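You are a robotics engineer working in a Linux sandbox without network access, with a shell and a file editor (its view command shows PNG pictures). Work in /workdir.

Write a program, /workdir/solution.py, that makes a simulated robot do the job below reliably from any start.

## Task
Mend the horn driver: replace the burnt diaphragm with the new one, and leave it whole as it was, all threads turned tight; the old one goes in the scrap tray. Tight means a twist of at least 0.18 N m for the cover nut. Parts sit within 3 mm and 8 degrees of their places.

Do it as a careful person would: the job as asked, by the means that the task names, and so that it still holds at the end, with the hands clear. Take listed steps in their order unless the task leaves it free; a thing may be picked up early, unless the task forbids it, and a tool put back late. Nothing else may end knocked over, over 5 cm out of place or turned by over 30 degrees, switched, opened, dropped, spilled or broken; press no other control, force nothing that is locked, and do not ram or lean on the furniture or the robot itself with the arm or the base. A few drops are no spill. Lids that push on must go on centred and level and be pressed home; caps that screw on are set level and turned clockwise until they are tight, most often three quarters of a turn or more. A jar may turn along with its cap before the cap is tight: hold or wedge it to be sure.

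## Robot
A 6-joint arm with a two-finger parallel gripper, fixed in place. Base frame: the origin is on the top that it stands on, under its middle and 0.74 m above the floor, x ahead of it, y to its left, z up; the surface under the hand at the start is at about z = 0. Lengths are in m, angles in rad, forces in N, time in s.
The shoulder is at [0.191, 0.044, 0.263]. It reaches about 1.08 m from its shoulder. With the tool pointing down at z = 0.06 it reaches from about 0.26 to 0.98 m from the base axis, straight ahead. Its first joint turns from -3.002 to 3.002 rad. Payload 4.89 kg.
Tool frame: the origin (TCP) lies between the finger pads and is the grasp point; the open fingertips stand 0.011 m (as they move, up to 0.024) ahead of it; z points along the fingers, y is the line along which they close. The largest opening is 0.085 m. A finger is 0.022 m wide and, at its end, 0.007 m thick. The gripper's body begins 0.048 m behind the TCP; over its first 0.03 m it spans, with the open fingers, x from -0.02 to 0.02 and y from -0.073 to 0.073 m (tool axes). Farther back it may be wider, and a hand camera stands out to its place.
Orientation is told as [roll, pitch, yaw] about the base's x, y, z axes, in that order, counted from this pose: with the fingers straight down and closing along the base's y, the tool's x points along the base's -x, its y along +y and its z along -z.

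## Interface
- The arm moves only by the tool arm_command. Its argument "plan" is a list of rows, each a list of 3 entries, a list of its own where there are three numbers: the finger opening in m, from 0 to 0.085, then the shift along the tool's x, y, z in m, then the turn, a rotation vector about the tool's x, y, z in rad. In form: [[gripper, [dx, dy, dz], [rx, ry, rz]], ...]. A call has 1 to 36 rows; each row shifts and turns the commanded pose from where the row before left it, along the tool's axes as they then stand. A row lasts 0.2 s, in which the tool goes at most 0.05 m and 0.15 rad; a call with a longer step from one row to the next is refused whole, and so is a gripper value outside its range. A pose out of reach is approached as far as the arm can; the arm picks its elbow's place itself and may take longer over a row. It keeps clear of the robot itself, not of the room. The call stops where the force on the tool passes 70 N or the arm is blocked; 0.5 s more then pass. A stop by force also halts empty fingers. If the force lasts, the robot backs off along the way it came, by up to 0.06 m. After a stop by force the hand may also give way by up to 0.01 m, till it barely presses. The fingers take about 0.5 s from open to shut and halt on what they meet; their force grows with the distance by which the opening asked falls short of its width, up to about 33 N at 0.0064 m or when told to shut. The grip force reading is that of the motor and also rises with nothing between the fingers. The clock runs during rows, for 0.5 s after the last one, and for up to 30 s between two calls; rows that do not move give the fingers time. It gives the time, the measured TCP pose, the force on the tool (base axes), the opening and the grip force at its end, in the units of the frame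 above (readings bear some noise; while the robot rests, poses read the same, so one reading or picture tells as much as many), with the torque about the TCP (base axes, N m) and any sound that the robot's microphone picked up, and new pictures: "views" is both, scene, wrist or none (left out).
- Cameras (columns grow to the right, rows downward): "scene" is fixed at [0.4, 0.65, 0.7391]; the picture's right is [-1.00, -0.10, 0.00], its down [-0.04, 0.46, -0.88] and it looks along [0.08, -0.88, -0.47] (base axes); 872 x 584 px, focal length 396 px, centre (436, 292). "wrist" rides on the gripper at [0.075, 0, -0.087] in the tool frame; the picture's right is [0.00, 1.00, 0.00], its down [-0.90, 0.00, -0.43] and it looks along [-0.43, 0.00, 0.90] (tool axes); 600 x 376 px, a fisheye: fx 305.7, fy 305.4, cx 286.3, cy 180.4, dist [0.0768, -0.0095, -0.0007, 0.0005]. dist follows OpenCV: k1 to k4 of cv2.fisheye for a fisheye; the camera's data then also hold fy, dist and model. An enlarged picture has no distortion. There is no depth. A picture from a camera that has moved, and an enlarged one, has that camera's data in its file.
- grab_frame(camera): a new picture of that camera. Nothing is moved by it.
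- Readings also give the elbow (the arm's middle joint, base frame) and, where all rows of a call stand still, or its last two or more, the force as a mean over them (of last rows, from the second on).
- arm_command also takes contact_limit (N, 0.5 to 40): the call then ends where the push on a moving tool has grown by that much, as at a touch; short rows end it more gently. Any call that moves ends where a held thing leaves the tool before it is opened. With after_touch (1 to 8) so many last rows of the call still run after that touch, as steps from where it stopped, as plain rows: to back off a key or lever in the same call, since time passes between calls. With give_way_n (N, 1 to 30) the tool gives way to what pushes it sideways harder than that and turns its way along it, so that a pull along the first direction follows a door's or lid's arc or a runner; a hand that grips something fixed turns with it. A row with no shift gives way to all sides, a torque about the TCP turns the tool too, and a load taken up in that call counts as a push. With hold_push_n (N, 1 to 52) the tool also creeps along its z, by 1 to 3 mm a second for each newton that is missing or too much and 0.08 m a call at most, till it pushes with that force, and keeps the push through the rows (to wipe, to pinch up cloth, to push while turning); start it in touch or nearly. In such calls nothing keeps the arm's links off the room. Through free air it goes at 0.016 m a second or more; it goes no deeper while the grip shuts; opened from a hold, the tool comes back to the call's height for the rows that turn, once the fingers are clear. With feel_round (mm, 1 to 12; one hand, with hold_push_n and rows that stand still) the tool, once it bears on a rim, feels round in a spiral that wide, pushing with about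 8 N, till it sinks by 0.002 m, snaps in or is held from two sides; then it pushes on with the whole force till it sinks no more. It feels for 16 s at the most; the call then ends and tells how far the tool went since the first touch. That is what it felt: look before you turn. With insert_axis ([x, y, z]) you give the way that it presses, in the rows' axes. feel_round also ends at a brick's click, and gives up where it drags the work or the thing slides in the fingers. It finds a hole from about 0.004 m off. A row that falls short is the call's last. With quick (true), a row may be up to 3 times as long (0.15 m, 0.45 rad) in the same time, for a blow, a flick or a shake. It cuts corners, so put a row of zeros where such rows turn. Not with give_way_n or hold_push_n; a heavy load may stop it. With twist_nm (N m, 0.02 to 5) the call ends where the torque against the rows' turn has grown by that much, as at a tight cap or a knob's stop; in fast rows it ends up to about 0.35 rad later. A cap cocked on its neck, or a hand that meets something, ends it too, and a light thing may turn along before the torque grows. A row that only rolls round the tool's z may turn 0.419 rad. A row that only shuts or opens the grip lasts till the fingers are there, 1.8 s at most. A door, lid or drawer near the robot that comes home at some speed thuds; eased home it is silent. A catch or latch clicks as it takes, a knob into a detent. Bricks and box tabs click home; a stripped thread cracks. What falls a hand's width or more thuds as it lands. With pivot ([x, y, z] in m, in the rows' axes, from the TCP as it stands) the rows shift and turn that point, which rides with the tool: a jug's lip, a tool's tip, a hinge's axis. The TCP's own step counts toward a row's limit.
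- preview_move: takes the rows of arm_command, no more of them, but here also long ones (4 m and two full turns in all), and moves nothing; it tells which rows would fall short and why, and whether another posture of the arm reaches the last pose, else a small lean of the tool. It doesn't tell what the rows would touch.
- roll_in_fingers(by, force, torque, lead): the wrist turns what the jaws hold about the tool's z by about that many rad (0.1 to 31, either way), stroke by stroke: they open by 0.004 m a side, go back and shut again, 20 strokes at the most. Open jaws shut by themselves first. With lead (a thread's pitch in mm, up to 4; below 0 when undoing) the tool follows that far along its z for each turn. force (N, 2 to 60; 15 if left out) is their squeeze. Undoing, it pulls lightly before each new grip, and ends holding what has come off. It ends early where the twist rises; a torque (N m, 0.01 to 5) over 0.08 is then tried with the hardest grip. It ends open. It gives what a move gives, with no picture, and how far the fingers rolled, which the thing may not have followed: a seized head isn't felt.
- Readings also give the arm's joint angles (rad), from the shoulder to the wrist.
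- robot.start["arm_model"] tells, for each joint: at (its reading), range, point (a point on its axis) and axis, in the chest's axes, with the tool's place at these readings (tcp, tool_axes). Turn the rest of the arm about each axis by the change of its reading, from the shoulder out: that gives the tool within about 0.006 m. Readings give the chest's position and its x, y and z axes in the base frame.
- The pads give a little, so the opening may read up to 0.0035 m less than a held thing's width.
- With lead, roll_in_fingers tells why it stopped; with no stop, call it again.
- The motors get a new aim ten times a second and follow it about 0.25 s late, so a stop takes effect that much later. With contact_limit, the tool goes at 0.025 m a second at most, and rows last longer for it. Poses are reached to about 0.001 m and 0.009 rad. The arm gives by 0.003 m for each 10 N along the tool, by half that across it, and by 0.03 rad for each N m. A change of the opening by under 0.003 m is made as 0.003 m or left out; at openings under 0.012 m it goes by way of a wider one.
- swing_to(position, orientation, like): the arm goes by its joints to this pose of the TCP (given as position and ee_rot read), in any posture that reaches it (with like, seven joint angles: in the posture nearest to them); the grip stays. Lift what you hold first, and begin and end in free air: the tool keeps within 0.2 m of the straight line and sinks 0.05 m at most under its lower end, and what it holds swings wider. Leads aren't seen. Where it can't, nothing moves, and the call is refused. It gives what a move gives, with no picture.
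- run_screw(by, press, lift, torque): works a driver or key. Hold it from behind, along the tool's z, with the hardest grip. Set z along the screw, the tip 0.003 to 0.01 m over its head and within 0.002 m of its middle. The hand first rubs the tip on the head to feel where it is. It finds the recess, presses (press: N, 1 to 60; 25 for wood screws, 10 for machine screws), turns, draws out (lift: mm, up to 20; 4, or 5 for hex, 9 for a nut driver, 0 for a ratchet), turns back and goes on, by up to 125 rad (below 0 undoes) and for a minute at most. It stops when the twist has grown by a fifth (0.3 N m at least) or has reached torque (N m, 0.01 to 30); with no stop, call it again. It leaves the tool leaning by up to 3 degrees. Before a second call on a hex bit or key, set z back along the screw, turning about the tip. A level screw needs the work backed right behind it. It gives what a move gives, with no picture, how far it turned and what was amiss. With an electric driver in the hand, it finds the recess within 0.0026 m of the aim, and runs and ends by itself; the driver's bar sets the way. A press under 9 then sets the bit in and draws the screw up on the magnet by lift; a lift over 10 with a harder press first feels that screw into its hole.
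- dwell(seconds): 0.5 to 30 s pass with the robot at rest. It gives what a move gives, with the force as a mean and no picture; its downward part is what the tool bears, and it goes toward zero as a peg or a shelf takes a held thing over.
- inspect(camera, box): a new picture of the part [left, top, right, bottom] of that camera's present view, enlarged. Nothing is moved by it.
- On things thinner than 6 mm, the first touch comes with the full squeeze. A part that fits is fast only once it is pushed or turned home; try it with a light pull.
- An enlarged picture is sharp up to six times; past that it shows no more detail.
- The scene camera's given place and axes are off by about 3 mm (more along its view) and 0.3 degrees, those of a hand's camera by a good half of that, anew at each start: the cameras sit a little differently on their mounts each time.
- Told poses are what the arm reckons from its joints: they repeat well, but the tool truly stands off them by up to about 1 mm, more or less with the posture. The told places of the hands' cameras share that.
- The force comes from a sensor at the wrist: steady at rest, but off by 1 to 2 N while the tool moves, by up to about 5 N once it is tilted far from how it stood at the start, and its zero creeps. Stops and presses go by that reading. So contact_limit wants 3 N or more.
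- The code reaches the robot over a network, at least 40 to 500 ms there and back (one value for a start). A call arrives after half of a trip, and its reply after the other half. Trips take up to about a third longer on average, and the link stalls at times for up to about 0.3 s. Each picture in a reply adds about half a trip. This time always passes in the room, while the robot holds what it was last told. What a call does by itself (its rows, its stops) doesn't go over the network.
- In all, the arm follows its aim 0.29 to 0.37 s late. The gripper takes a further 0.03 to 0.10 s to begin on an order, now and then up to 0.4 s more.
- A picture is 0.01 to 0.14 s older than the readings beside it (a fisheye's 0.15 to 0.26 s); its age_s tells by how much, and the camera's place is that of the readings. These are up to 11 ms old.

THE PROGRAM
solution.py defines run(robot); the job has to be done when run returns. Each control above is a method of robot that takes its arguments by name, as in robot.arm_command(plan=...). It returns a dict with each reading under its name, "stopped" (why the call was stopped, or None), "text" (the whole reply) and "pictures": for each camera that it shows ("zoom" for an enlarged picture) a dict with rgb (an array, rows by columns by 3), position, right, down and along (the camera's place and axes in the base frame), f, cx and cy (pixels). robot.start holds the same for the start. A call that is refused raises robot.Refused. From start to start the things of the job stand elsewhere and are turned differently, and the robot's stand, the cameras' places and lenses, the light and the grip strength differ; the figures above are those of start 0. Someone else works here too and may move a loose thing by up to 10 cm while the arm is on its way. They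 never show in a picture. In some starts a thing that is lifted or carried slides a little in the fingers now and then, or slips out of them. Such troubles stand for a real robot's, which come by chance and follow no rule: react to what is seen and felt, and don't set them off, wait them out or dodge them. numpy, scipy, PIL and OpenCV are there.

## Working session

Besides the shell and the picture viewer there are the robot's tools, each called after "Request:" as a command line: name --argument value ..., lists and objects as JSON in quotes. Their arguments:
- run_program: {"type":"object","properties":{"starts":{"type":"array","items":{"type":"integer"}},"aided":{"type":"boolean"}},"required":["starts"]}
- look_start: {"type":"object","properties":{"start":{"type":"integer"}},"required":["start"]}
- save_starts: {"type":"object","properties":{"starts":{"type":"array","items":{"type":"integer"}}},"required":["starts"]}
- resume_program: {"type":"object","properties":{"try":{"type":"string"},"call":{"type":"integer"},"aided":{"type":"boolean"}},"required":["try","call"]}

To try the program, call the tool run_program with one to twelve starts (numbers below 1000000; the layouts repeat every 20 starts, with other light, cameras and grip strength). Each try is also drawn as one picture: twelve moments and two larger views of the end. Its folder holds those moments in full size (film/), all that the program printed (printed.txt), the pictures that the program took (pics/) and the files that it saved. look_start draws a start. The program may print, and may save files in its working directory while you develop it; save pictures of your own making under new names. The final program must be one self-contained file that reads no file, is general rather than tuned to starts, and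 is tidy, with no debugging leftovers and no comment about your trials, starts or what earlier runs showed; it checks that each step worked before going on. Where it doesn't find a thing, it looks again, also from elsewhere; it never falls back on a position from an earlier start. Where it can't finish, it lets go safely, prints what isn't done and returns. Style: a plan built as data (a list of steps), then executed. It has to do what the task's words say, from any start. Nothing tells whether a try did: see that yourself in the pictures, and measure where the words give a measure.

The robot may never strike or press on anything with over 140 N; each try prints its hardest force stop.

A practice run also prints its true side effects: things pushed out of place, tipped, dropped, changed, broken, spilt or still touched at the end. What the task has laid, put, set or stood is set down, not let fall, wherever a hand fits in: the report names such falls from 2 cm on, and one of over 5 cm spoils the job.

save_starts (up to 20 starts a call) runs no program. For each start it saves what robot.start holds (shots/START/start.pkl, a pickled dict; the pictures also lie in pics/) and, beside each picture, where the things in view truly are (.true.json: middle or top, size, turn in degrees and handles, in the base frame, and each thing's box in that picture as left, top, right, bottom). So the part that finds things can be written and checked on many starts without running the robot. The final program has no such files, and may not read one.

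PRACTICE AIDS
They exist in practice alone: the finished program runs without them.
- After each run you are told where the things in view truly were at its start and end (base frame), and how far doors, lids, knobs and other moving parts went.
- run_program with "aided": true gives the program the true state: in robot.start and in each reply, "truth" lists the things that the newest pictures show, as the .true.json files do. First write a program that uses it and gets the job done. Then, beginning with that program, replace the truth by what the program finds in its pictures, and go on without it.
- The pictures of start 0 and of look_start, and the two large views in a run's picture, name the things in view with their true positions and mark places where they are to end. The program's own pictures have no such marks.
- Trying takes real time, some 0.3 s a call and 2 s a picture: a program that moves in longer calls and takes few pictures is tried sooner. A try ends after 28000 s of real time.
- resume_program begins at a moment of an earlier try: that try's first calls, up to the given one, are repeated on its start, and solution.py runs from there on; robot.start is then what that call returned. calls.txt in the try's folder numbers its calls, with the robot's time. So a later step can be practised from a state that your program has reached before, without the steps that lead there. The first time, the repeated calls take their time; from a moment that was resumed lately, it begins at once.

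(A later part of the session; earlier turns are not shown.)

```bash
cd /workdir; cat src/e_job.py
```

```text
# ---------------------------------------------------------------- the job

LOOK_Z, SEARCH_Z, HIGH_Z = 0.135, 0.2, 0.36
LOW_THINGS_Z = 0.033
THREAD_Z = 0.0503
STROKE = 2 * WRIST_LIMIT
TIGHT_NM = (0.28, 0.22)  # the lesser twist is for a grip that slips before the greater
PAD_DEPTH = 0.0165
CAMERA_UP_LIMIT, CAMERA_DOWN_LIMIT = -1.25, 0.87
SIDEWAYS_LIMIT = 0.6  # leaning further out of the arm's plane folds the hand against the wrist
GRASP_PITCHES = np.array([-0.5, -0.3, -0.15, 0, 0.15, 0.3, 0.5, 0.7, 0.87])
SETTLING_TILT = 1.07
DRIVER_BULK = np.vstack([
    copies(STUD_ANGLES, *[circle(0.0025, z, 6, (STUD_RADIUS, 0)) for z in (0.047, STUD_TOP_Z)]),
    circle(0.0554, PLATE_Z, 96), *[circle(0.06, z, 96) for z in (0.012, 0.033)]])
TRAY_BULK = copies((0, PI), *[line((0.065, 0.055), corner, z, 28) for z in (0.012, 0.03)
                              for corner in ((0.065, -0.055), (-0.065, 0.055))])


class Thing:
    """Something on the table, and where it was last seen.

    Its first shape is the upright one; bulk holds the points of it that the hand keeps clear of.
    """

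    def __init__(self, name, shapes, bulk):
        self.name, self.shapes, self.shape, self.frame = name, shapes, shapes[0], None
        self.bulk = bulk[:, :3]

    def points(self, frame=None):
        return carry(self.frame if frame is None else frame, self.bulk)


class Part(Thing):
    """A part of the driver.

    seat is its pose on the driver, lead the height from which it is lowered onto that, and
    grip_z the height of the grasp point over its foot. The fingers shut only by pinch past its
    width: shut fully on nothing, they would reach down to the table.
    """

    def __init__(self, name, shapes, seat, lead, width, grip_z, pinch=0.007, beneath=None):
        super().__init__(name, shapes, shapes[0].edges)
        self.seat, self.lead, self.width, self.grip_z = seat, lead, width, grip_z
        self.opening, self.squeeze = width + 0.010, width - pinch
        self.beneath, self.threaded = beneath, shapes is NUT
        self.tried = self.tight = self.lost = False


def make_parts():
    on_plate = pose(z=PLATE_Z)
    parts = [Part(f"nut {number}", NUT, pose(*STUD_RADIUS * unit(angle), NUT_SEAT_Z),
                  0.014, 0.026, 0.0455, 0.012) for number, angle in enumerate(STUD_ANGLES, 1)]
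    parts += [Part("cover", COVER, on_plate, 0.024, 0.057, 0.0295, 0.009, beneath="clamp ring"),
              Part("clamp ring", RING, pose(z=0.05), 0.011, 0.048, 0.024, beneath="new diaphragm"),
              Part("burnt diaphragm", BURNT_DIAPHRAGM, on_plate, 0.017, 0.048, 0.024, 0.005),
              Part("new diaphragm", NEW_DIAPHRAGM, on_plate, 0.017, 0.048, 0.024, 0.005)]
    return {part.name: part for part in parts}


def best_rest(lean):
    """The least tilt at which a held part can be set down, and the hand's pitch for that.

    lean is the pitch that the hand would have with the part upright. A part that would not
    settle on its foot is stood on its side, to be righted from there.
    """
    rest = wrap(np.clip(wrap(lean), CAMERA_UP_LIMIT, CAMERA_DOWN_LIMIT) - lean)
    if SETTLING_TILT < abs(rest) < PI / 2:
        rest = np.copysign(PI / 2, rest)
    return rest, wrap(lean + rest)


def crowding(part, points, hands, hollow=True):
    """For poses of the hand, opened for a part: by how much these points come within 3 mm of it.

    Unless the hand is taken as hollow, points between the fingers count as well.
    """
    x, y, z = np.moveaxis(carry(np.linalg.inv(hands), points), -1, 0)
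    side, tip = part.opening / 2, finger_reach(part.width)
    depth = np.zeros(len(hands))
    for middle, half, inner, outer, start in (
            (0, 0.011, side if hollow else -1, side + 0.007, -tip),  # fingers
            (0, 0.02, side, side + 0.03, 0.02),  # knuckles
            (0, 0.02, -1, 0.073, 0.048),  # body
            (0.05, 0.05, -1, 0.025, 0.062),  # camera
            (0, 0.045, -1, 0.045, 0.08), (0, 0.065, -1, 0.065, 0.17)):  # flange, wrist
        inside = [half - abs(x - middle), abs(y) - inner, outer - abs(y), z - start]
        depth = np.maximum(depth, np.min(inside, 0).max(1) + 0.003)
    return depth


class Job:
    def __init__(self, robot):
        self.arm = Arm(robot)
        self.eye, self.map, self.parts = Eye(self.arm), TableMap(), make_parts()
        self.driver = Thing("driver", [DRIVER], DRIVER_BULK)
        self.tray = Thing("scrap tray", [TRAY], TRAY_BULK)
        self.held = self.in_hand = None

    # ------------------------------------------------------------ where things are

    def others(self, thing):
        return [part for part in self.parts.values()
                if part.frame is not None and part not in (thing, self.held)]

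    def obstacles(self, part):
        """Points on all the small things but this part."""
        return np.vstack([thing.points() for thing in self.others(part) + [self.driver, self.tray]
                          if thing.frame is not None])

    def on_driver(self, frame):
        return apart(frame, self.driver.frame) < 0.07 and frame[2, 3] > 0.025

    def in_tray(self, part):
        middle = between(self.tray.frame, part.frame @ pose(z=part.shape.height / 2))[:3, 3]
        return np.all(np.abs(middle) < (0.045, 0.035, 0.018))

    def stud_under(self, part):
        """The stud that a nut is on, or None."""
        for angle in STUD_ANGLES:
            stud = self.driver.frame @ pose(*STUD_RADIUS * unit(angle))
            if (part.threaded and apart(stud, part.frame) < 0.003 and tilt_of(part.frame) < 0.2
                    and PLATE_Z < part.frame[2, 3] < STUD_TOP_Z - 0.001):
                return stud
        return None

    def seated(self, part):
        miss, turns = between(self.driver.frame @ part.seat, part.frame), part.shape.turns
        return (np.hypot(*miss[:2, 3]) < 0.002 and abs(miss[2, 3]) < 0.0012
                and tilt_of(miss) < 0.04 and abs(wrap(yaw_of(miss) * turns)) <= 0.09 * turns)

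    def parked(self, part):
        return (abs(part.frame[2, 3]) < 0.002 and tilt_of(part.frame) < 0.05
                and apart(part.frame, self.driver.frame) > 0.075 + part.shape.radius)

    def moved(self, thing, frame):
        """Note a thing's new pose; what lies on the driver has gone along with it."""
        if thing is self.driver:
            for part in self.others(thing):
                if self.on_driver(part.frame):
                    part.frame = frame @ between(thing.frame, part.frame)
        thing.frame = frame

    def floor(self, places):
        """How high the hand has to be over these places to pass with what it holds."""
        points, hang, span = self.obstacles(None), 0.034, 0.07
        if self.held:
            hang = max(0.024, -self.held.points(self.in_hand)[:, 2].min())
        near = np.linalg.norm(places[:, None] - points[:, :2], axis=2) < span
        return np.maximum((near * points[:, 2]).max(1), LOW_THINGS_Z) + hang + 0.008

    # ------------------------------------------------------------ looking

    def may_lie(self, places):
        """Whether a part may lie at these places: on the open table, the driver or the tray."""
        good = self.map.open_at(places) > 0.01
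        for thing in (self.driver, self.tray):
            if thing.frame is not None:
                good |= np.linalg.norm(places - thing.frame[:2, 3], axis=1) < 0.08
        return good

    def without_likes(self, view, thing):
        """A picture in which known parts that look just like this thing cannot be taken for it."""
        for other in self.others(thing):
            if other.shape is thing.shape:
                rim = halo(other.shape.radius + 0.003, other.shape.height)
                view.blot(carry(other.frame, rim[:, :3]))
        return view

    def overview(self, over):
        """A wide picture from high above a place; it adds to the map of the table."""
        self.arm.stand(over, HIGH_Z, lambda places: HIGH_Z)
        if not self.held:
            self.arm.open_wide()
        view = self.eye.wide()
        self.map.add(view)
        return view

    def scan(self, view, thing, shapes, near):
        """A thing's pose on the table from a wide picture, made sure of by an enlarged one."""
        tipped = np.array([0, 0, 0.003, 0.25, 0.25, 0])
        view = self.without_likes(view, thing)
        allowed = self.may_lie if isinstance(thing, Part) else None
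        leads = [lead for shape in shapes for lead in search(
            [view], shape, levelled(near, 0), (0.45, 0.45, 0, 0, 0, PI), 5, allowed)]
        for lead in sorted(leads, key=lambda lead: -lead.merit)[:3]:
            shape = lead.shape
            close = self.eye.zoom(lead.frame, shape, 0.02)
            spread = (0.008, 0.008, 0, 0, 0, PI) + tipped * (shape is not shapes[0])
            seen = search([close], shape, lead.frame, spread)[0]
            beside = halo(1.3 * shape.radius + 0.004, shape.height)
            if seen.sure and close.colour_match("table", beside, seen.frame[None])[0] > 0.4:
                return seen.frame @ shape.rest
        return None

    def hunt(self, thing, shapes, leads):
        """Look for a thing from above: over each lead, and then from all round the first."""
        stands = [lead @ pose(yaw=turn) for turn in (0, PI) for lead in leads]
        stands += [leads[0] @ pose(yaw=angle) @ pose(reach)
                   for reach in (0.15, 0.4) for angle in np.arange(0.5, 6) * PI / 3]
        for stand in stands:
            with suppress(Trouble):
                frame = self.scan(self.overview(stand), thing, shapes, stand)
                if frame is not None:
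                    return frame
        raise Trouble(f"the {thing.name} was not found")

    def follow(self, thing):
        """Measure the driver or the tray again from where the hand is; True if it is there.

        A held part hides some of it; where its red mark is hidden, its turn is left as it was.
        """
        shape, view = thing.shape, self.eye.zoom(thing.frame, thing.shape)
        seen = track([view], shape, thing.frame, FLAT)
        if view.colour_match(*shape.body[-1], seen.frame[None])[0] < 0.8:
            seen = track([view], shape, thing.frame, SHIFT)
        there = seen.edges > (0.28 if self.held else 0.45)
        if there:
            self.moved(thing, seen.frame)
        return there

    def visit(self, thing):
        """Look at the driver or the tray from close by; where it isn't, search for it."""
        for _ in range(3):
            over = pose(*thing.frame[:2, 3], 0, yaw_of(self.driver.frame))
            self.arm.stand(over, LOOK_Z, self.floor)
            if self.follow(thing):
                return
            self.moved(thing, self.hunt(thing, thing.shapes, [thing.frame]))
        raise Trouble(f"the {thing.name} is not seen well enough")

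    def adopt(self, part, seen, views):
        """Take a sighting as a part's pose, made exact by what the part rests on.

        Of the turns that look alike, the one nearest to its last is kept.
        """
        frame, turns = seen.frame @ seen.shape.rest, part.shape.turns
        back = yaw_of(between(frame, part.frame))
        part.frame = frame @ pose(yaw=back - wrap(back * turns) / max(turns, 1))
        part.lost, stud, z = False, self.stud_under(part), frame[2, 3]
        if stud is not None:
            part.frame = fit(views, part.shape, levelled(stud, z), HEIGHT)
        elif tilt_of(part.frame) < 0.045:
            levels = [part.seat[2, 3], PLATE_Z] if self.on_driver(part.frame) else [
                TRAY_FLOOR_Z if self.in_tray(part) else 0.0]
            for level in levels:
                if abs(level - z) < (0.0012 if level > 0.01 else 0.0025):
                    part.frame = fit(views, part.shape, levelled(part.frame, level), FLAT)

    def measure(self, part):
        """Measure an upright part from close by; True if it is about where it was.

        A sheen may wash its colour out, so clear edges right at its place will do as well.
        """
        self.arm.fingers(max(part.opening, 0.05))
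        if self.on_driver(part.frame):
            self.visit(self.driver)
        else:
            self.arm.travel(self.grasp(part) @ pose(z=0.06), self.floor)
        view = self.eye.zoom(part.frame, part.shape)
        seen = track([view], part.shape, part.frame, FREE)
        unmoved = np.linalg.norm((seen.frame - part.frame)[:3, 3]) < 0.003
        there = seen.sure or unmoved and seen.edges > 0.75
        if there:
            self.adopt(part, seen, [view])
        return there

    def rummage(self, part, near):
        """Look from two sides for a part that may lie any way up; True if it is found."""
        views = []
        for turn in (0, np.copysign(PI / 2, self.arm.roll)):
            over = pose(*near[:2, 3], 0, yaw_of(self.arm.aim) + turn)
            self.arm.stand(over, SEARCH_Z, self.floor)
            self.arm.open_wide()
            for thing in (self.driver, self.tray):
                if not views and apart(over, thing.frame) < 0.12:
                    self.follow(thing)
            views.append(self.without_likes(self.eye.zoom(over, DRIVER, 0.075), part))
        found = []
        for shape in part.shapes:
            z, lean = (0.003, 0.25) if shape.faint else (0.033, 0.9)
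            spread = (0.105, 0.105, z + 0.004, lean, lean, PI)
            sightings = search(views, shape, raised(over, z), spread, 4, self.may_lie)
            found += [seen for seen in sightings if seen.sure]
        if found:
            self.adopt(part, max(found, key=lambda seen: seen.merit), views)
        return bool(found)

    def locate(self, part):
        """Look at a part; where it isn't, search round that place, on the driver, and afar."""
        if not part.lost and tilt_of(part.frame) < 0.1 and self.measure(part):
            return
        for _ in range(4):
            part.lost, last = True, part.frame
            if self.rummage(part, last):
                if apart(part.frame, last) < 0.04:
                    return
            elif not self.rummage(part, self.driver.frame):
                found = self.hunt(part, part.shapes, [levelled(last, 0)])
                part.frame = pose(*found[:2, 3], 0, yaw_of(last))
        raise Trouble(f"the {part.name} is not seen well enough")

    # ------------------------------------------------------------ choosing the hand's pose

    def risks(self, part, points, hands):
        """For poses of the hand: how much it crowds these points, big things, table and arm."""
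        camera, wrist = np.moveaxis(carry(hands, np.array([(0.1, 0, 0.06), (0, 0, 0.242)])), 1, 0)
        first = np.array([self.arm.joints_at(pose(*place))[0] for place in wrist])
        outward, sideways = ((hands[:, :2, 2] * unit(first + turn)).sum(1) for turn in (0, PI / 2))
        forearm_z = wrist[:, 2] + 0.1 * outward / np.hypot(outward, hands[:, 2, 2])
        rolls = np.array([self.arm.joints_at(hand)[1] for hand in hands])
        return (2000 * crowding(part, points, hands) + 9 * (abs(rolls) > 2.8)
< truncated lines 313-408 >
...          self.held = arm.load = None
            arm.glide(gripped, 0.005).send()
            raise Trouble(f"the {part.name} does not come away")

    def hemmed_in(self, part):
        """Whether a fallen part lies so close to something that the fingers can't take it."""
        return part.points()[:, 2].min() < 0.01 and crowding(
            part, self.obstacles(part), self.grasp(part)[None], hollow=False)[0] > 0.0015

    def draw_clear(self, part):
        """Pinch a part along the side of what hems it in, and slide it away from that."""
        arm, own = self.arm, part.points()
        middle = (own.min(0) + own.max(0)) / 2
        offsets = (middle - self.obstacles(part))[:, :2]
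        x, y = (offsets / np.hypot(*offsets.T)[:, None] ** 6).sum(0)
        away = pose(*middle[:2], 0.028 + TRAY_FLOOR_Z * self.in_tray(part), np.arctan2(y, x))
        opening = 2 * np.abs(carry(np.linalg.inv(away), own)[:, 1]).max() + 0.012
        for turn in (0, PI):
            start, end = (away @ pose(shift, yaw=turn) for shift in (0.004, 0.034))
            if arm.reaches(raised(start, 0.05), self.floor, [start, end]):
                arm.fingers(opening).travel(raised(start, 0.05), self.floor)
                part.lost = True
                if not arm.glide(start, 0.004).send(contact_limit=6):
                    arm.fingers(part.squeeze).wait(2).send()
                    arm.glide(end, 0.004).send(contact_limit=10)
                arm.fingers(opening).wait().lift(0.05).send()
                return

    def line_up(self, target, exact):
        """Bring the held part to a pose, allowing for how it sits in the fingers."""
        arm, part = self.arm, self.held
        near_enough = np.array([0.0005, 0.0005, 0.002, 0.015, 0.015, 0.014]) * (1 if exact else 5)
        for _ in range(4):
            guess = arm.hand @ self.in_hand
            view = self.eye.zoom(guess, part.shape)
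            seen = track([view], part.shape, guess, FREE)
            if not seen.sure:
                seen = search([view], part.shape, guess, (0.012, 0.012, 0.012, 0.7, 0.7, 0.8), 4)[0]
            if not seen.sure:
                if exact:
                    raise Trouble(f"the {part.name} is not seen well in the fingers")
                return
            self.in_hand = between(arm.hand, seen.frame)
            if exact and tilt_of(self.in_hand) > 0.12:
                raise Trouble(f"the {part.name} sits askew in the fingers")
            if np.all(np.abs(steps_of(between(target, seen.frame))) < near_enough):
                return
            arm.settle(target @ np.linalg.inv(self.in_hand))

    def lower(self, base, place, lead):
        """Carry the held part to a place on a base (None: the table) and lower it till it touches.

        Returns how far above that place it came to rest.
        """
        arm, above = self.arm, raised(place, lead) @ np.linalg.inv(self.in_hand)
        arm.travel(base.frame @ above if base else above, self.floor)
        if base and not self.follow(base):
            self.moved(base, self.hunt(base, base.shapes, [base.frame]))
            arm.travel(base.frame @ above, self.floor)
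            if not self.follow(base):
                raise Trouble(f"the {base.name} is not seen well enough")
        target = base.frame @ place if base else place
        if tilt_of(self.in_hand) < 0.5:
            self.line_up(raised(target, lead), exact=base is self.driver)
        height = (arm.hand @ self.in_hand)[2, 3] - target[2, 3]
        arm.lift(-height - 0.003, 0.002).send(contact_limit=4)
        return (arm.hand @ self.in_hand)[2, 3] - target[2, 3]

    def release(self):
        arm, part = self.arm, self.held
        part.frame = arm.hand @ self.in_hand
        self.held = arm.load = None
        arm.fingers(part.opening).wait().glide(arm.aim @ pose(z=0.05), 0.015).lift(0.01).send()

    def park(self):
        """Set the held part down on the table."""
        for _ in range(3):
            spot, tipped = self.free_spot(self.held), tilt_of(self.in_hand) > 0.3
            if self.lower(None, spot, 0.025 if tipped else 0.012) < (0.014 if tipped else 0.006):
                return self.release()
            self.map.block(spot)
            self.arm.lift(0.02).send()
        raise Trouble(f"something is in the way of the {self.held.name}")

    def feel_home(self, place):
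        """Press on a part that has stopped short; one with holes feels round for the studs."""
        arm, part = self.arm, self.held
        feel = {"feel_round": 3} if part.shapes in (NUT, COVER) else {}
        arm.wait(10).send(hold_push_n=6, **feel)
        arm.aim = arm.hand
        if (arm.hand @ self.in_hand)[2, 3] - place[2, 3] > 0.002:
            raise Trouble(f"the {part.name} does not go down to its place")

    # ------------------------------------------------------------ threads

    def regrip(self, nut, roll):
        """Let go of a nut on its stud, roll the wrist to this reading, and grip again."""
        self.arm.fingers(nut.opening).spin(self.arm.roll - roll).wait().fingers(0)

    def comes_free(self):
        """Try the gripped nut with a light pull."""
        arm = self.arm
        arm.wait(3).send()
        before = arm.reading["mean force"][2]
        arm.lift(0.002).wait(3).send()
        if arm.reading["mean force"][2] > before - 3:
            return True
        arm.lift(-0.002).wait().send()
        return False

    def unscrew(self, nut):
        needed = (THREAD_Z - nut.frame[2, 3]) / PITCH * 2 * PI
        nut.tight = False
        for strokes in range(12):
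            if strokes * STROKE > needed - 4 and self.comes_free():
                self.in_hand = pose(z=-nut.grip_z)
                return
            self.regrip(nut, WRIST_LIMIT)
            self.arm.spin(STROKE, STROKE / (2 * PI) * PITCH).wait().send()
            self.check_grip(nut)
        raise Trouble(f"the {nut.name} does not come off")

    def screw_down(self, nut):
        """Start the held nut on its thread, run it down and tighten it."""
        arm, stud = self.arm, self.driver.frame @ nut.seat
        start, axis = arm.aim, levelled(arm.hand @ self.in_hand, 0)
        for angle in np.linspace(0, min(WRIST_LIMIT - arm.roll, 2.5), 19)[1:]:
            arm.glide(axis @ pose(z=-angle / (2 * PI) * PITCH, yaw=-angle) @ between(axis, start))
        arm.send()
        self.held = arm.load = None
        nut.frame = levelled(stud, THREAD_Z)
        upright = pose(*stud[:2, 3], THREAD_Z + nut.grip_z, yaw_of(arm.aim))
        arm.fingers(nut.opening).glide(upright, 0.005).send()
        arm.settle(upright)
        for _ in range(9):
            self.regrip(nut, -WRIST_LIMIT)
            arm.send()
            self.check_grip(nut)
            snug = arm.spin(-STROKE, -STROKE / (2 * PI) * PITCH).wait().send(twist_nm=0.15)
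            if snug or arm.hand[2, 3] < NUT_SEAT_Z + nut.grip_z - 0.0005:
                break
        arm.fingers(nut.opening).wait().send()
        for torque in TIGHT_NM:
            arm.command("roll_in_fingers", by=9, torque=torque, lead=PITCH * 1000)
            nut.frame, nut.tight = stud, "torque asked" in arm.reading["text"]
            if nut.tight:
                break
        arm.fingers(max(arm.gap, nut.opening)).lift(0.03).send()

    # ------------------------------------------------------------ the steps of the plan

    def find_driver(self):
        arm = self.arm
        views = (View(arm.robot.start["pictures"]["scene"], Camera()).balanced(), self.eye.first)
        leads = [lead for view in views for lead in search(
            [view], WHOLE_DRIVER, WORLD, (1, 1, 0, 0, 0, PI), 4,
            lambda places: np.abs(np.hypot(*places.T) - 0.6) < 0.35)]
        leads = [lead.frame for lead in sorted(leads, key=lambda lead: -lead.merit)[:3]]
        with suppress(Trouble):
            arm.glide(levelled(arm.aim, HIGH_Z)).send()
        for lead in leads:
            turn = arm.joints_at(lead)[1] - np.clip(arm.roll, -2, 2)
            goal = levelled(lead, HIGH_Z) @ pose(yaw=turn)
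            with suppress(Trouble):
                if arm.reaches(goal, lambda places: HIGH_Z) or arm.swing(goal):
                    break
        self.driver.frame = self.hunt(self.driver, [WHOLE_DRIVER], leads + [arm.hand])

    def survey(self):
        """Map the table round the driver, and find the tray and the new diaphragm."""
        wanted = (self.tray, self.parts["new diaphragm"])
        for turn in (0, 2 * PI / 3, -2 * PI / 3):
            view = self.overview(self.driver.frame @ pose(yaw=turn))
            for thing in wanted:
                if thing.frame is None:
                    thing.frame = self.scan(view, thing, [thing.shape], self.driver.frame)
        for thing in wanted:
            if thing.frame is None:
                thing.frame = self.hunt(thing, thing.shapes, [self.driver.frame])

    def calibrate(self):
        """Learn how the camera sits on the hand from three looks at the driver."""
        arm, driver, views = self.arm, self.driver, []
        way = np.copysign(1, arm.joints_at(driver.frame)[1])
        for turn, z, side in ((PI, 0.17, 0.015), (PI / 2, 0.115, -0.015), (0, LOOK_Z, 0)):
            arm.stand(driver.frame @ pose(0, side, 0, way * turn), z, lambda places: z)
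            views.append(self.eye.zoom(driver.frame, WHOLE_DRIVER, 0.012))
        frame = reconcile(views, WHOLE_DRIVER, driver.frame)
        if min(edge_score([view], WHOLE_DRIVER, frame[None])[0] for view in views) < 0.55:
            self.eye.camera.mount = np.zeros(6)
            driver.frame = self.hunt(driver, [WHOLE_DRIVER], [driver.frame])
            raise Trouble("the looks at the driver do not agree")
        driver.frame = frame
        for part in self.parts.values():
            if part.frame is None:
                part.frame = frame @ part.seat

    def set_aside(self, name):
        """See to it that a part stands upright on the table."""
        part = self.parts[name]
        for tries in range(7):
            self.locate(part)
            if tries < 3 and self.hemmed_in(part):
                self.draw_clear(part)
            elif self.parked(part):
                return
            else:
                self.pick(part)
                self.park()
        raise Trouble(f"the {name} does not lie flat on the table")

    def scrap(self, name):
        """See to it that a part lies in the scrap tray."""
        part = self.parts[name]
        self.visit(self.tray)
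        self.locate(part)
        if self.in_tray(part):
            return
        if tilt_of(part.frame) > 0.05:
            self.set_aside(name)
        self.pick(part)
        if self.lower(self.tray, self.tray_spot(), 0.036) > 0.01:
            raise Trouble(f"something is in the way of the {name}")
        self.release()
        self.locate(part)
        if not self.in_tray(part):
            raise Trouble(f"the {name} is not in the tray")

    def mount(self, name):
        """See to it that a part sits in its place on the driver; a nut, that it is tight."""
        part = self.parts[name]
        if part.tried:
            if self.done(part):
                return
            self.set_aside(name)
            self.visit(self.driver)
            if part.beneath:
                self.mount(part.beneath)
        part.tried = True
        self.set_aside(name)
        self.pick(part)
        place = part.seat
        if part.threaded:
            place = pose(*place[:2, 3], THREAD_Z, yaw_of(self.in_hand))
        if self.lower(self.driver, place, part.seat[2, 3] + part.lead - place[2, 3]) > 0.002:
            self.feel_home(place)
        if part.threaded:
            self.screw_down(part)
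        else:
            self.release()
        if not self.done(part):
            raise Trouble(f"the {name} does not sit as it should")

    def done(self, part):
        """Whether a part is in its place, by two looks where the first leaves a doubt."""
        for _ in range(2):
            self.locate(part)
            if self.seated(part) or not self.on_driver(part.frame):
                break
        return self.seated(part) and part.tight == part.threaded

    def check(self):
        """Look the finished work over once more; seated nuts mean that all beneath is seated."""
        self.scrap("burnt diaphragm")
        for nut in NUTS:
            self.mount(nut)

    def withdraw(self):
        arm = self.arm
        arm.glide(levelled(arm.aim, max(arm.aim[2, 3], 0.25))).send()
        arm.open_wide()

    def let_go(self):
        """After trouble: put down what is held, open the fingers and lift the hand clear."""
        arm, part = self.arm, self.held
        if arm.load:
            with suppress(Trouble, Slipped):
                arm.lift(0.025, 0.01).send()
                return self.park()
        if arm.load:
            with suppress(Trouble, Slipped):
                arm.lift(-arm.aim[2, 3], 0.003).send(contact_limit=4)
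        if arm.load:
            part.lost = True
            return self.release()
        if part:
            part.frame, part.lost = levelled(arm.hand @ self.in_hand, 0), True
            self.held = arm.load = None
        else:
            arm.fingers(max(arm.opening, arm.gap + 0.008)).wait()
        arm.glide(arm.aim @ pose(z=0.03), 0.015).lift(0.01).send()


NUTS = ("nut 1", "nut 2", "nut 3")
PLAN = [
    ("find the driver", Job.find_driver),
    ("find the tray, the new diaphragm and room on the table", Job.survey),
    ("measure the driver", Job.calibrate),
    *[(f"unscrew {nut}", Job.set_aside, nut) for nut in NUTS],
    ("lift off the cover", Job.set_aside, "cover"),
    ("lift off the clamp ring", Job.set_aside, "clamp ring"),
    ("put the burnt diaphragm in the scrap tray", Job.scrap, "burnt diaphragm"),
    ("fit the new diaphragm", Job.mount, "new diaphragm"),
    ("put the clamp ring back", Job.mount, "clamp ring"),
    ("put the cover back", Job.mount, "cover"),
    *[(f"screw {nut} on tight", Job.mount, nut) for nut in NUTS],
    ("look the work over", Job.check),
    ("take the hand away", Job.withdraw),
]
ATTEMPTS = 6
SETBACKS = (Trouble, Slipped, ValueError, IndexError, cv2.error)


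def attempt(job, title, action, *arguments):
    """Do one step; after trouble or a picture it can't work out, try again. True if it got done."""
    for _ in range(ATTEMPTS):
        try:
            action(job, *arguments)
            return True
        except SETBACKS as setback:
            print(f"{title}: {setback}")
            with suppress(*SETBACKS):
                job.let_go()
    return False


def run(robot):
    job = Job(robot)
    for index, step in enumerate(PLAN):
        if not attempt(job, *step):
            print("Not done: " + "; ".join(title for title, *_ in PLAN[index:-1]) + ".")
            attempt(job, *PLAN[-1])
            return
    print("The driver is mended and the burnt diaphragm is in the scrap tray.")
```

```bash
cd /workdir; sed -n 305,412p src/e_job.py
```

```text
    def risks(self, part, points, hands):
        """For poses of the hand: how much it crowds these points, big things, table and arm."""
        camera, wrist = np.moveaxis(carry(hands, np.array([(0.1, 0, 0.06), (0, 0, 0.242)])), 1, 0)
        first = np.array([self.arm.joints_at(pose(*place))[0] for place in wrist])
        outward, sideways = ((hands[:, :2, 2] * unit(first + turn)).sum(1) for turn in (0, PI / 2))
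        forearm_z = wrist[:, 2] + 0.1 * outward / np.hypot(outward, hands[:, 2, 2])
        rolls = np.array([self.arm.joints_at(hand)[1] for hand in hands])
        return (2000 * crowding(part, points, hands) + 9 * (abs(rolls) > 2.8)
                + 200 * np.maximum(0.14 - forearm_z, 0)
                + 400 * np.maximum(abs(sideways) - SIDEWAYS_LIMIT, 0)
                + 20 * np.maximum(0.08 - self.map.open_at(camera[:, :2]), 0)
                + 300 * np.maximum(0.14 - self.map.open_at(wrist[:, :2]), 0) * (wrist[:, 2] < 0.25))

    def grasp(self, part):
        """The hand's pose for taking a part across its round side.

        It is in reach and clear of other things, and lets a fallen part be turned upright.
        """
        frame, tip, hands, costs = part.frame, finger_reach(part.squeeze), [], []
        uphill = np.arctan2(frame[2, 1], frame[2, 0]) if np.hypot(*frame[2, :2]) > 0.1 else 0
        lowest = max(part.points()[:, 2].min(), 0) + 0.002
        tips = np.array([(x, y * part.opening / 2, -tip) for x in (0.011, -0.011) for y in (1, -1)])
        for turn in uphill + np.arange(12) * PI / 6:
            waist = frame @ pose(z=part.grip_z - PAD_DEPTH, yaw=turn)
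            upright = np.arctan2(waist[2, 0], waist[2, 2])
            later = self.arm.joints_at(self.driver.frame @ pose(yaw=turn))[1]
            awkward = 0.3 * (turn != 0) + 0.3 * abs(np.sin(turn)) + 3 * (abs(later) > 2.8)
            for lean in np.unique(np.round([0, *upright + GRASP_PITCHES], 3)):
                hand = waist @ pitched(lean) @ pose(z=PAD_DEPTH)
                if tilt_of(hand) < CAMERA_DOWN_LIMIT + 0.03:
                    hands.append(raised(hand, max(lowest - carry(hand, tips)[:, 2].min(), 0)))
                    rest, pitch = best_rest(lean)
                    costs.append(10 * abs(rest) + 4 * abs(pitch) + 3 * tilt_of(hand)
                                 + 5 * abs(hand[2, 1]) + awkward)
        points = np.vstack([self.obstacles(part), part.points()])
        costs = self.risks(part, points, np.array(hands)) + costs
        for index in np.argsort(costs)[:np.sum(costs < costs.min() + 25)]:
            if self.arm.reaches(hands[index] @ pose(z=0.06), self.floor, [hands[index]]):
                return hands[index]
        raise Trouble(f"the {part.name} is out of reach")

    def free_spot(self, part):
        """A pose on the bare table for the held part: near, roomy and well within reach."""
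        lean = -np.arctan2(self.in_hand[0, 2], self.in_hand[2, 2])
        lie = pitched(best_rest(lean)[0]) @ pose(yaw=yaw_of(pitched(lean) @ self.in_hand))
        lie = raised(lie, -part.points(lie)[:, 2].min())
        good = self.map.room > part.shape.radius + 0.035
        for other in self.others(part) + [self.driver, self.tray]:
            gap = 0.045 if isinstance(other, Part) else 0.06
            good &= self.map.distances(other.frame) > other.shape.radius + part.shape.radius + gap
        radius = self.map.distances(pose(*self.arm.axis))
        cost = (self.map.distances(self.driver.frame) + self.map.distances(self.arm.hand) / 2
                + 3 * abs(radius - np.clip(radius, NEAREST + 0.1, FARTHEST - 0.1))
                - 1.5 * np.minimum(self.map.open, 0.18))
        turns, points, choices = wrap(np.arange(12) * PI / 6), self.obstacles(part), []
        while good.any() and len(choices) < 150:
            spots = np.array([pose(*self.map.places[good][cost[good].argmin()], 0,
                                   yaw_of(self.arm.hand) + turn) @ lie for turn in turns])
            hands = spots @ np.linalg.inv(self.in_hand)
            risks = 0.3 * abs(turns) + 10 * cost[good].min() + self.risks(part, points, hands)
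            choices += [(risks[index], spots[index]) for index in np.argsort(risks)[:3]]
            good &= self.map.distances(spots[0]) > 0.04
        for _, spot in sorted(choices, key=lambda choice: choice[0]):
            hand = spot @ np.linalg.inv(self.in_hand)
            around = [pose(*0.06 * unit(angle), 0.08) @ hand for angle in np.arange(4) * PI / 2]
            if self.arm.reaches(raised(hand, 0.03), self.floor, [hand] + around):
                return spot
        raise Trouble(f"there is no room for the {part.name}")

    def tray_spot(self):
        """A place in the tray, counted from the tray, that the held part can be brought to."""
        inward = -self.tray.frame[:2, 3] / np.hypot(*self.tray.frame[:2, 3])
        for shift in (0, 0.012, -0.012):
            for turn in (0, PI / 2, -PI / 2, PI):
                spot = pose(*self.tray.frame[:2, 3] + shift * inward, TRAY_FLOOR_Z,
                            yaw_of(self.driver.frame) + turn)
                hand = spot @ np.linalg.inv(self.in_hand)
                if self.arm.reaches(raised(hand, 0.04), self.floor, [hand]):
                    return between(self.tray.frame, spot)
        raise Trouble("the tray is out of reach")

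    # ------------------------------------------------------------ handling

    def check_grip(self, part):
        if not -0.003 < self.arm.gap - part.width < 0.001:
            raise Trouble(f"the {part.name} is not between the fingers")

    def pick(self, part):
        """Take a part that has just been located, off its thread if it is on one."""
        arm, hand = self.arm, self.grasp(part)
        top = part.points(between(hand, part.frame))[:, 2].max()
        above = hand @ pose(z=min(top + 0.032, 0.055))
        arm.fingers(part.opening).travel(above, self.floor)
        arm.settle(above)
        if arm.glide(hand, 0.004).send(contact_limit=6) and between(hand, arm.hand)[2, 3] > 0.003:
            raise Trouble(f"the fingers met something on the way to the {part.name}")
        arm.fingers(part.squeeze).wait(2).send()
        self.check_grip(part)
        self.in_hand = between(arm.hand, part.frame)
        if self.stud_under(part) is not None:
            self.unscrew(part)
        self.held, arm.load, gripped = part, part.width, arm.aim
        if arm.lift(0.006, 0.002).lift(0.018, 0.005).send(contact_limit=10):
            self.held = arm.load = None
            arm.glide(gripped, 0.005).send()
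            raise Trouble(f"the {part.name} does not come away")

    def hemmed_in(self, part):
```

```bash
cd /workdir; cat src/z_dev.py; cat dev/brief.py; grep -n -i "driver" runs/037_start488315/log.txt | cut -c1-170 | head -80
```

```text
# ======== development logging (not part of the final program)
import traceback, time as _time
_LOG = open("log.txt", "w")
def _log(*a):
    print(*a, file=_LOG, flush=True)
def _f(fr):
    return "(%.4f %.4f %.4f yaw %.1f tilt %.1f)" % (*fr[:3, 3], np.degrees(yaw_of(fr)), np.degrees(tilt_of(fr)))
_STD = ('time_s','position','ee_rot','contact_force','ft_torque','finger_gap','finger_force','joint angles','elbow','chest','joints allow','mean force')
class _Spy:
    def __init__(s, robot):
        s.r, s.start, s.Refused, s.n, s.truth, s.seen = robot, robot.start, robot.Refused, 0, [], {}
    def __getattr__(s, name):
        def call(**k):
            try:
                r = getattr(s.r, name)(**k)
            except s.Refused as e:
                _log("   REFUSED", name, e, k); raise
            s.n += 1
            if name in ("inspect", "grab_frame"):
                s.truth = r.get("truth", [])
                _log("  ", s.n, name)
                for t in s.truth:
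                    if t["name"] in ("new diaphragm", "scrap tray", "driver magnet", "driver leaflet"):
                        c = np.array(t["centre"]); old = s.seen.get(t["name"]); s.seen[t["name"]] = c
                        if old is not None and np.linalg.norm(c - old) > 0.004: _log("   TRUTH MOVED", t["name"], old, c)
            elif name == "preview_move":
                if "every" not in r["text"]: _log("  ", s.n, "preview", r["text"][:120])
            else:
                ex = " | ".join(l for l in r["text"].split("\n") if not l.startswith(_STD))
                _log("  ", s.n, name[:4], len(k.get("plan", [])), {a: b for a, b in k.items() if a not in ("plan", "views", "like")} or "", "t", r["time_s"], r["position"], r["ee_rot"], "F", r.get("mean force", r["contact_force"]), "Tz", r["ft_torque"][2], "gap", r["finger_gap"], "q6", r["joint angles"][6], ex[:200])
            return r
        return call
_NAMES = {id(sh): n for n, shs in (("cover nut", NUT), ("driver cover", COVER), ("clamp ring", RING), ("burnt diaphragm", BURNT_DIAPHRAGM), ("new diaphragm", NEW_DIAPHRAGM), ("driver magnet", (DRIVER, WHOLE_DRIVER)), ("scrap tray", (TRAY,))) for sh in shs}
def _wrap_vision(name):
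    inner = globals()[name]
    def outer(views, shape, *a, **k):
        _DEPTH[0] += 1
        try: r = inner(views, shape, *a, **k)
        finally: _DEPTH[0] -= 1
        b = (r[0] if r else None) if isinstance(r, list) else r
        if b is not None and not _DEPTH[0]:
            nm = _NAMES.get(id(shape), "?"); ts = [t for t in _SPY[0].truth if t["name"] == nm]
            t = min(ts, key=lambda t: np.linalg.norm(np.array(t["centre"][:2]) - b.frame[:2, 3])) if ts else None
            _log("      ", name, nm, _f(b.frame @ shape.rest), "e%.2f b%.2f a%.2f" % (b.edges, b.body, b.around), "TRUE %s foot %s yaw %s tilt %s" % (t["centre"][:2], t["foot_top_z"][0], t["yaw"] - 90, t["tilt"]) if t else "")
        return r
    globals()[name] = outer
_DEPTH, _SPY = [0], [None]
_wrap_vision("search"); _wrap_vision("track")
def _wrap_method(name):
    inner = getattr(Job, name)
    def outer(self, *a, **k):
        _log(name.upper(), *[getattr(x, "name", x if isinstance(x, (str, float)) else "") for x in a])
        r = inner(self, *a, **k)
        if name == "lower": _log("   rest height %.4f" % r)
        if name in ("measure", "rummage"): _log("   ->", r, _f(a[0].frame))
        if name in ("free_spot", "grasp"): _log("   ->", _f(r))
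        if name == "line_up": _log("   in hand", _f(self.in_hand))
        return r
    setattr(Job, name, outer)
for _n in "hunt locate measure grasp pick line_up lower release free_spot unscrew screw_down feel_home let_go visit rummage".split(): _wrap_method(_n)
_attempt = attempt
def attempt(job, title, *a):
    _log("=====", title, job.arm.reading["time_s"])
    r = _attempt(job, title, *a)
    if title.startswith("measure"): _log("mount", (job.eye.camera.mount * 1000).round(2), _f(job.driver.frame))
    if title.startswith("find the tray") and job.map is not None:
        cv2.imwrite("map.png", cv2.resize(np.hstack([job.map.bare * 255., job.map.room * 1000, job.map.open * 1000]).clip(0, 255).astype(np.uint8), None, fx=2, fy=2, interpolation=0))
    return r
_print = print
def print(*a, **k):
    _print(*a, **k)
    if not k: _print("PRINT", *a, file=_LOG, flush=True)
_run = run
def run(robot):
    _SPY[0] = _Spy(robot)
    DEV_HOOK(_SPY[0])
    try: _run(_SPY[0])
    except Exception:
        _log(traceback.format_exc()); _print(traceback.format_exc()[-700:])
def DEV_HOOK(spy): pass
import sys, re
def brief(path, start, n):
    L = open(path).read().split("\n")
    i = next(k for k, l in enumerate(L) if start in l)
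    out, prev = [], 0
    for l in L[i:]:
        if "preview" in l: prev += 1; continue
        if re.match(r"\s+\d+ (inspect|grab_frame)", l) or l.startswith(("LOCATE", "MEASURE", "GRASP", "LINE_UP")): continue
        m = re.match(r"\s+(\d+) (arm_|dwel|roll|swin) \d+ (\{.*?\})? ?t \S+ (\[.*?\]) (\[.*?\]) F (\[.*?\]) Tz \S+ gap (\S+) q6 \S+ (.*)", l)
        if m:
            if not (m[3] or m[8].strip()) or m[2] == "dwel": continue
            l = "  %s %s %s F%s g%s %s" % (m[1], m[4], m[5], m[6], m[7], m[8][:45])
        l = l.replace("       ", " ").replace("driver cover", "cov").replace("new diaphragm", "new").replace("cover nut", "nut")
        if prev: out.append("  (%d previews failed)" % prev); prev = 0
        out.append(l[:150])
        if len(out) >= n: break
    print("\n".join(out))
brief(sys.argv[1], sys.argv[2], int(sys.argv[3]))
1:===== find the driver 0.0
2:       search driver magnet (0.1878 -0.6007 0.0000 yaw 180.0 tilt 0.0) e0.68 b0.82 a1.00 
3:       search driver magnet (0.1904 -0.5997 0.0000 yaw 179.8 tilt 0.0) e0.84 b0.90 a1.00 
5:HUNT driver  
8:       search driver magnet (0.1899 -0.5997 0.0000 yaw 179.9 tilt 0.0) e0.84 b1.00 a1.00 
10:       search driver magnet (0.1899 -0.5994 0.0000 yaw 180.0 tilt 0.0) e0.95 b1.00 a1.00 
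24:===== measure the driver 29.4
31:       search driver magnet (0.1902 -0.6008 0.0000 yaw -180.0 tilt 0.0) e0.76 b0.92 a1.00 
32:       search driver magnet (0.1899 -0.6014 0.0000 yaw 179.7 tilt 0.0) e0.58 b0.90 a0.83 
33:       search driver magnet (0.1903 -0.6006 0.0000 yaw 179.9 tilt 0.0) e0.65 b0.90 a0.96 
38:VISIT driver
41:       track driver magnet (0.1902 -0.6009 0.0000 yaw 180.0 tilt 0.0) e0.70 b0.90 a0.74 
90:VISIT driver
93:       track driver magnet (0.1902 -0.6008 0.0000 yaw -179.7 tilt 0.0) e0.75 b0.90 a0.78 
142:VISIT driver
145:       track driver magnet (0.1902 -0.6009 0.0000 yaw -179.5 tilt 0.0) e0.84 b0.95 a0.79 
191:VISIT driver
194:       track driver magnet (0.1902 -0.6008 0.0000 yaw 180.0 tilt 0.0) e0.91 b1.00 a0.89 
196:       track driver cover (0.1903 -0.6006 0.0398 yaw -179.8 tilt 0.2) e0.77 b1.00 a0.07 
220:       search driver cover (0.1013 -0.6324 0.0006 yaw 33.4 tilt 0.0) e0.83 b1.00 a0.77 
221:       search driver cover (0.0968 -0.6287 0.0219 yaw 37.4 tilt 143.7) e0.54 b0.99 a0.80 
222:       search driver cover (0.1479 -0.5646 0.0228 yaw -79.5 tilt 75.6) e0.40 b0.98 a0.25 
227:       track driver magnet (0.1899 -0.6002 0.0000 yaw -179.7 tilt 0.0) e0.96 b1.00 a0.75 
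231:       search driver cover (0.1012 -0.6324 0.0001 yaw 33.4 tilt 0.1) e0.85 b1.00 a0.77 
232:       search driver cover (0.1064 -0.6318 0.0177 yaw 37.6 tilt 144.6) e0.52 b0.94 a0.79 
233:       search driver cover (0.1430 -0.6322 0.0310 yaw -65.8 tilt 93.8) e0.46 b1.00 a0.28 
253:       track driver cover (0.0300 -0.6705 0.0115 yaw 153.4 tilt 0.0) e0.60 b1.00 a0.33 
265:       track driver cover (0.0298 -0.6706 -0.0001 yaw 153.4 tilt 0.2) e0.84 b1.00 a1.00 
272:VISIT driver
275:       track driver magnet (0.1901 -0.6004 0.0000 yaw -179.7 tilt 0.0) e0.91 b1.00 a0.75 
315:VISIT driver
318:       track driver magnet (0.1901 -0.6004 0.0000 yaw -179.5 tilt 0.0) e0.90 b1.00 a0.79 
371:LOWER driver  0.017
375:       track driver magnet (0.1898 -0.6004 0.0000 yaw -179.6 tilt 0.0) e0.74 b1.00 a0.79 
402:VISIT driver
405:       track driver magnet (0.1900 -0.6006 0.0000 yaw -179.6 tilt 0.0) e0.90 b1.00 a0.75 
427:LOWER driver  0.010999999999999996
430:       track driver magnet (0.1902 -0.6004 0.0000 yaw -179.8 tilt 0.0) e0.79 b0.84 a0.79 
446:VISIT driver
449:       track driver magnet (0.1903 -0.6007 0.0000 yaw -179.9 tilt 0.0) e0.89 b1.00 a0.77 
460:       track driver cover (0.0298 -0.6706 0.0000 yaw 153.4 tilt 0.2) e0.84 b1.00 a1.00 
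474:LOWER driver  0.024
477:       track driver magnet (0.1977 -0.5965 0.0000 yaw 175.3 tilt 0.0) e0.12 b0.36 a0.50 
478:       track driver magnet (0.1968 -0.5939 0.0000 yaw -179.9 tilt 0.0) e0.10 b0.38 a0.46 
479:HUNT driver  
482:       search driver magnet (0.2151 -0.5778 0.0000 yaw -179.5 tilt 0.0) e0.82 b0.99 a0.75 
484:       search driver magnet (0.2158 -0.5774 0.0000 yaw -179.0 tilt 0.0) e0.86 b1.00 a0.75 
487:       track driver magnet (0.2153 -0.5772 0.0000 yaw -179.0 tilt 0.0) e0.65 b1.00 a0.71 
490:       track driver cover (0.2150 -0.5768 0.0515 yaw -179.6 tilt 3.5) e0.71 b1.00 a0.27 
494:       track driver cover (0.2156 -0.5771 0.0642 yaw -179.2 tilt 0.1) e0.71 b1.00 a0.27 
502:VISIT driver
505:       track driver magnet (0.2156 -0.5770 0.0000 yaw -178.8 tilt 0.0) e0.90 b1.00 a0.88 
507:       track driver cover (0.2159 -0.5773 0.0400 yaw -179.2 tilt 0.3) e0.76 b1.00 a0.07 
528:LOWER driver  0.0087
531:       track driver magnet (0.2157 -0.5767 0.0000 yaw -178.4 tilt 0.0) e0.87 b1.00 a0.58 
565:VISIT driver
568:       track driver magnet (0.2157 -0.5765 0.0000 yaw -178.4 tilt 0.0) e0.85 b1.00 a0.76 
590:LOWER driver  0.0087
593:       track driver magnet (0.2156 -0.5764 0.0000 yaw -178.2 tilt 0.0) e0.77 b0.76 a0.65 
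622:VISIT driver
625:       track driver magnet (0.2154 -0.5769 0.0000 yaw -178.6 tilt 0.0) e0.77 b0.95 a0.71 
649:LOWER driver  0.0087
652:       track driver magnet (0.2153 -0.5765 0.0000 yaw -178.5 tilt 0.0) e0.70 b0.67 a0.67 
698:VISIT driver
701:       track driver magnet (0.2154 -0.5762 0.0000 yaw -179.0 tilt 0.0) e0.70 b0.90 a0.72 
720:VISIT driver
723:       track driver magnet (0.2156 -0.5762 0.0000 yaw -178.9 tilt 0.0) e0.72 b0.90 a0.74 
729:VISIT driver
732:       track driver magnet (0.2156 -0.5762 0.0000 yaw -179.0 tilt 0.0) e0.69 b0.90 a0.76 
738:VISIT driver
741:       track driver magnet (0.2156 -0.5762 0.0000 yaw -179.0 tilt 0.0) e0.69 b0.90 a0.75 
748:PRINT The driver is mended and the burnt diaphragm is in the scrap tray.
```

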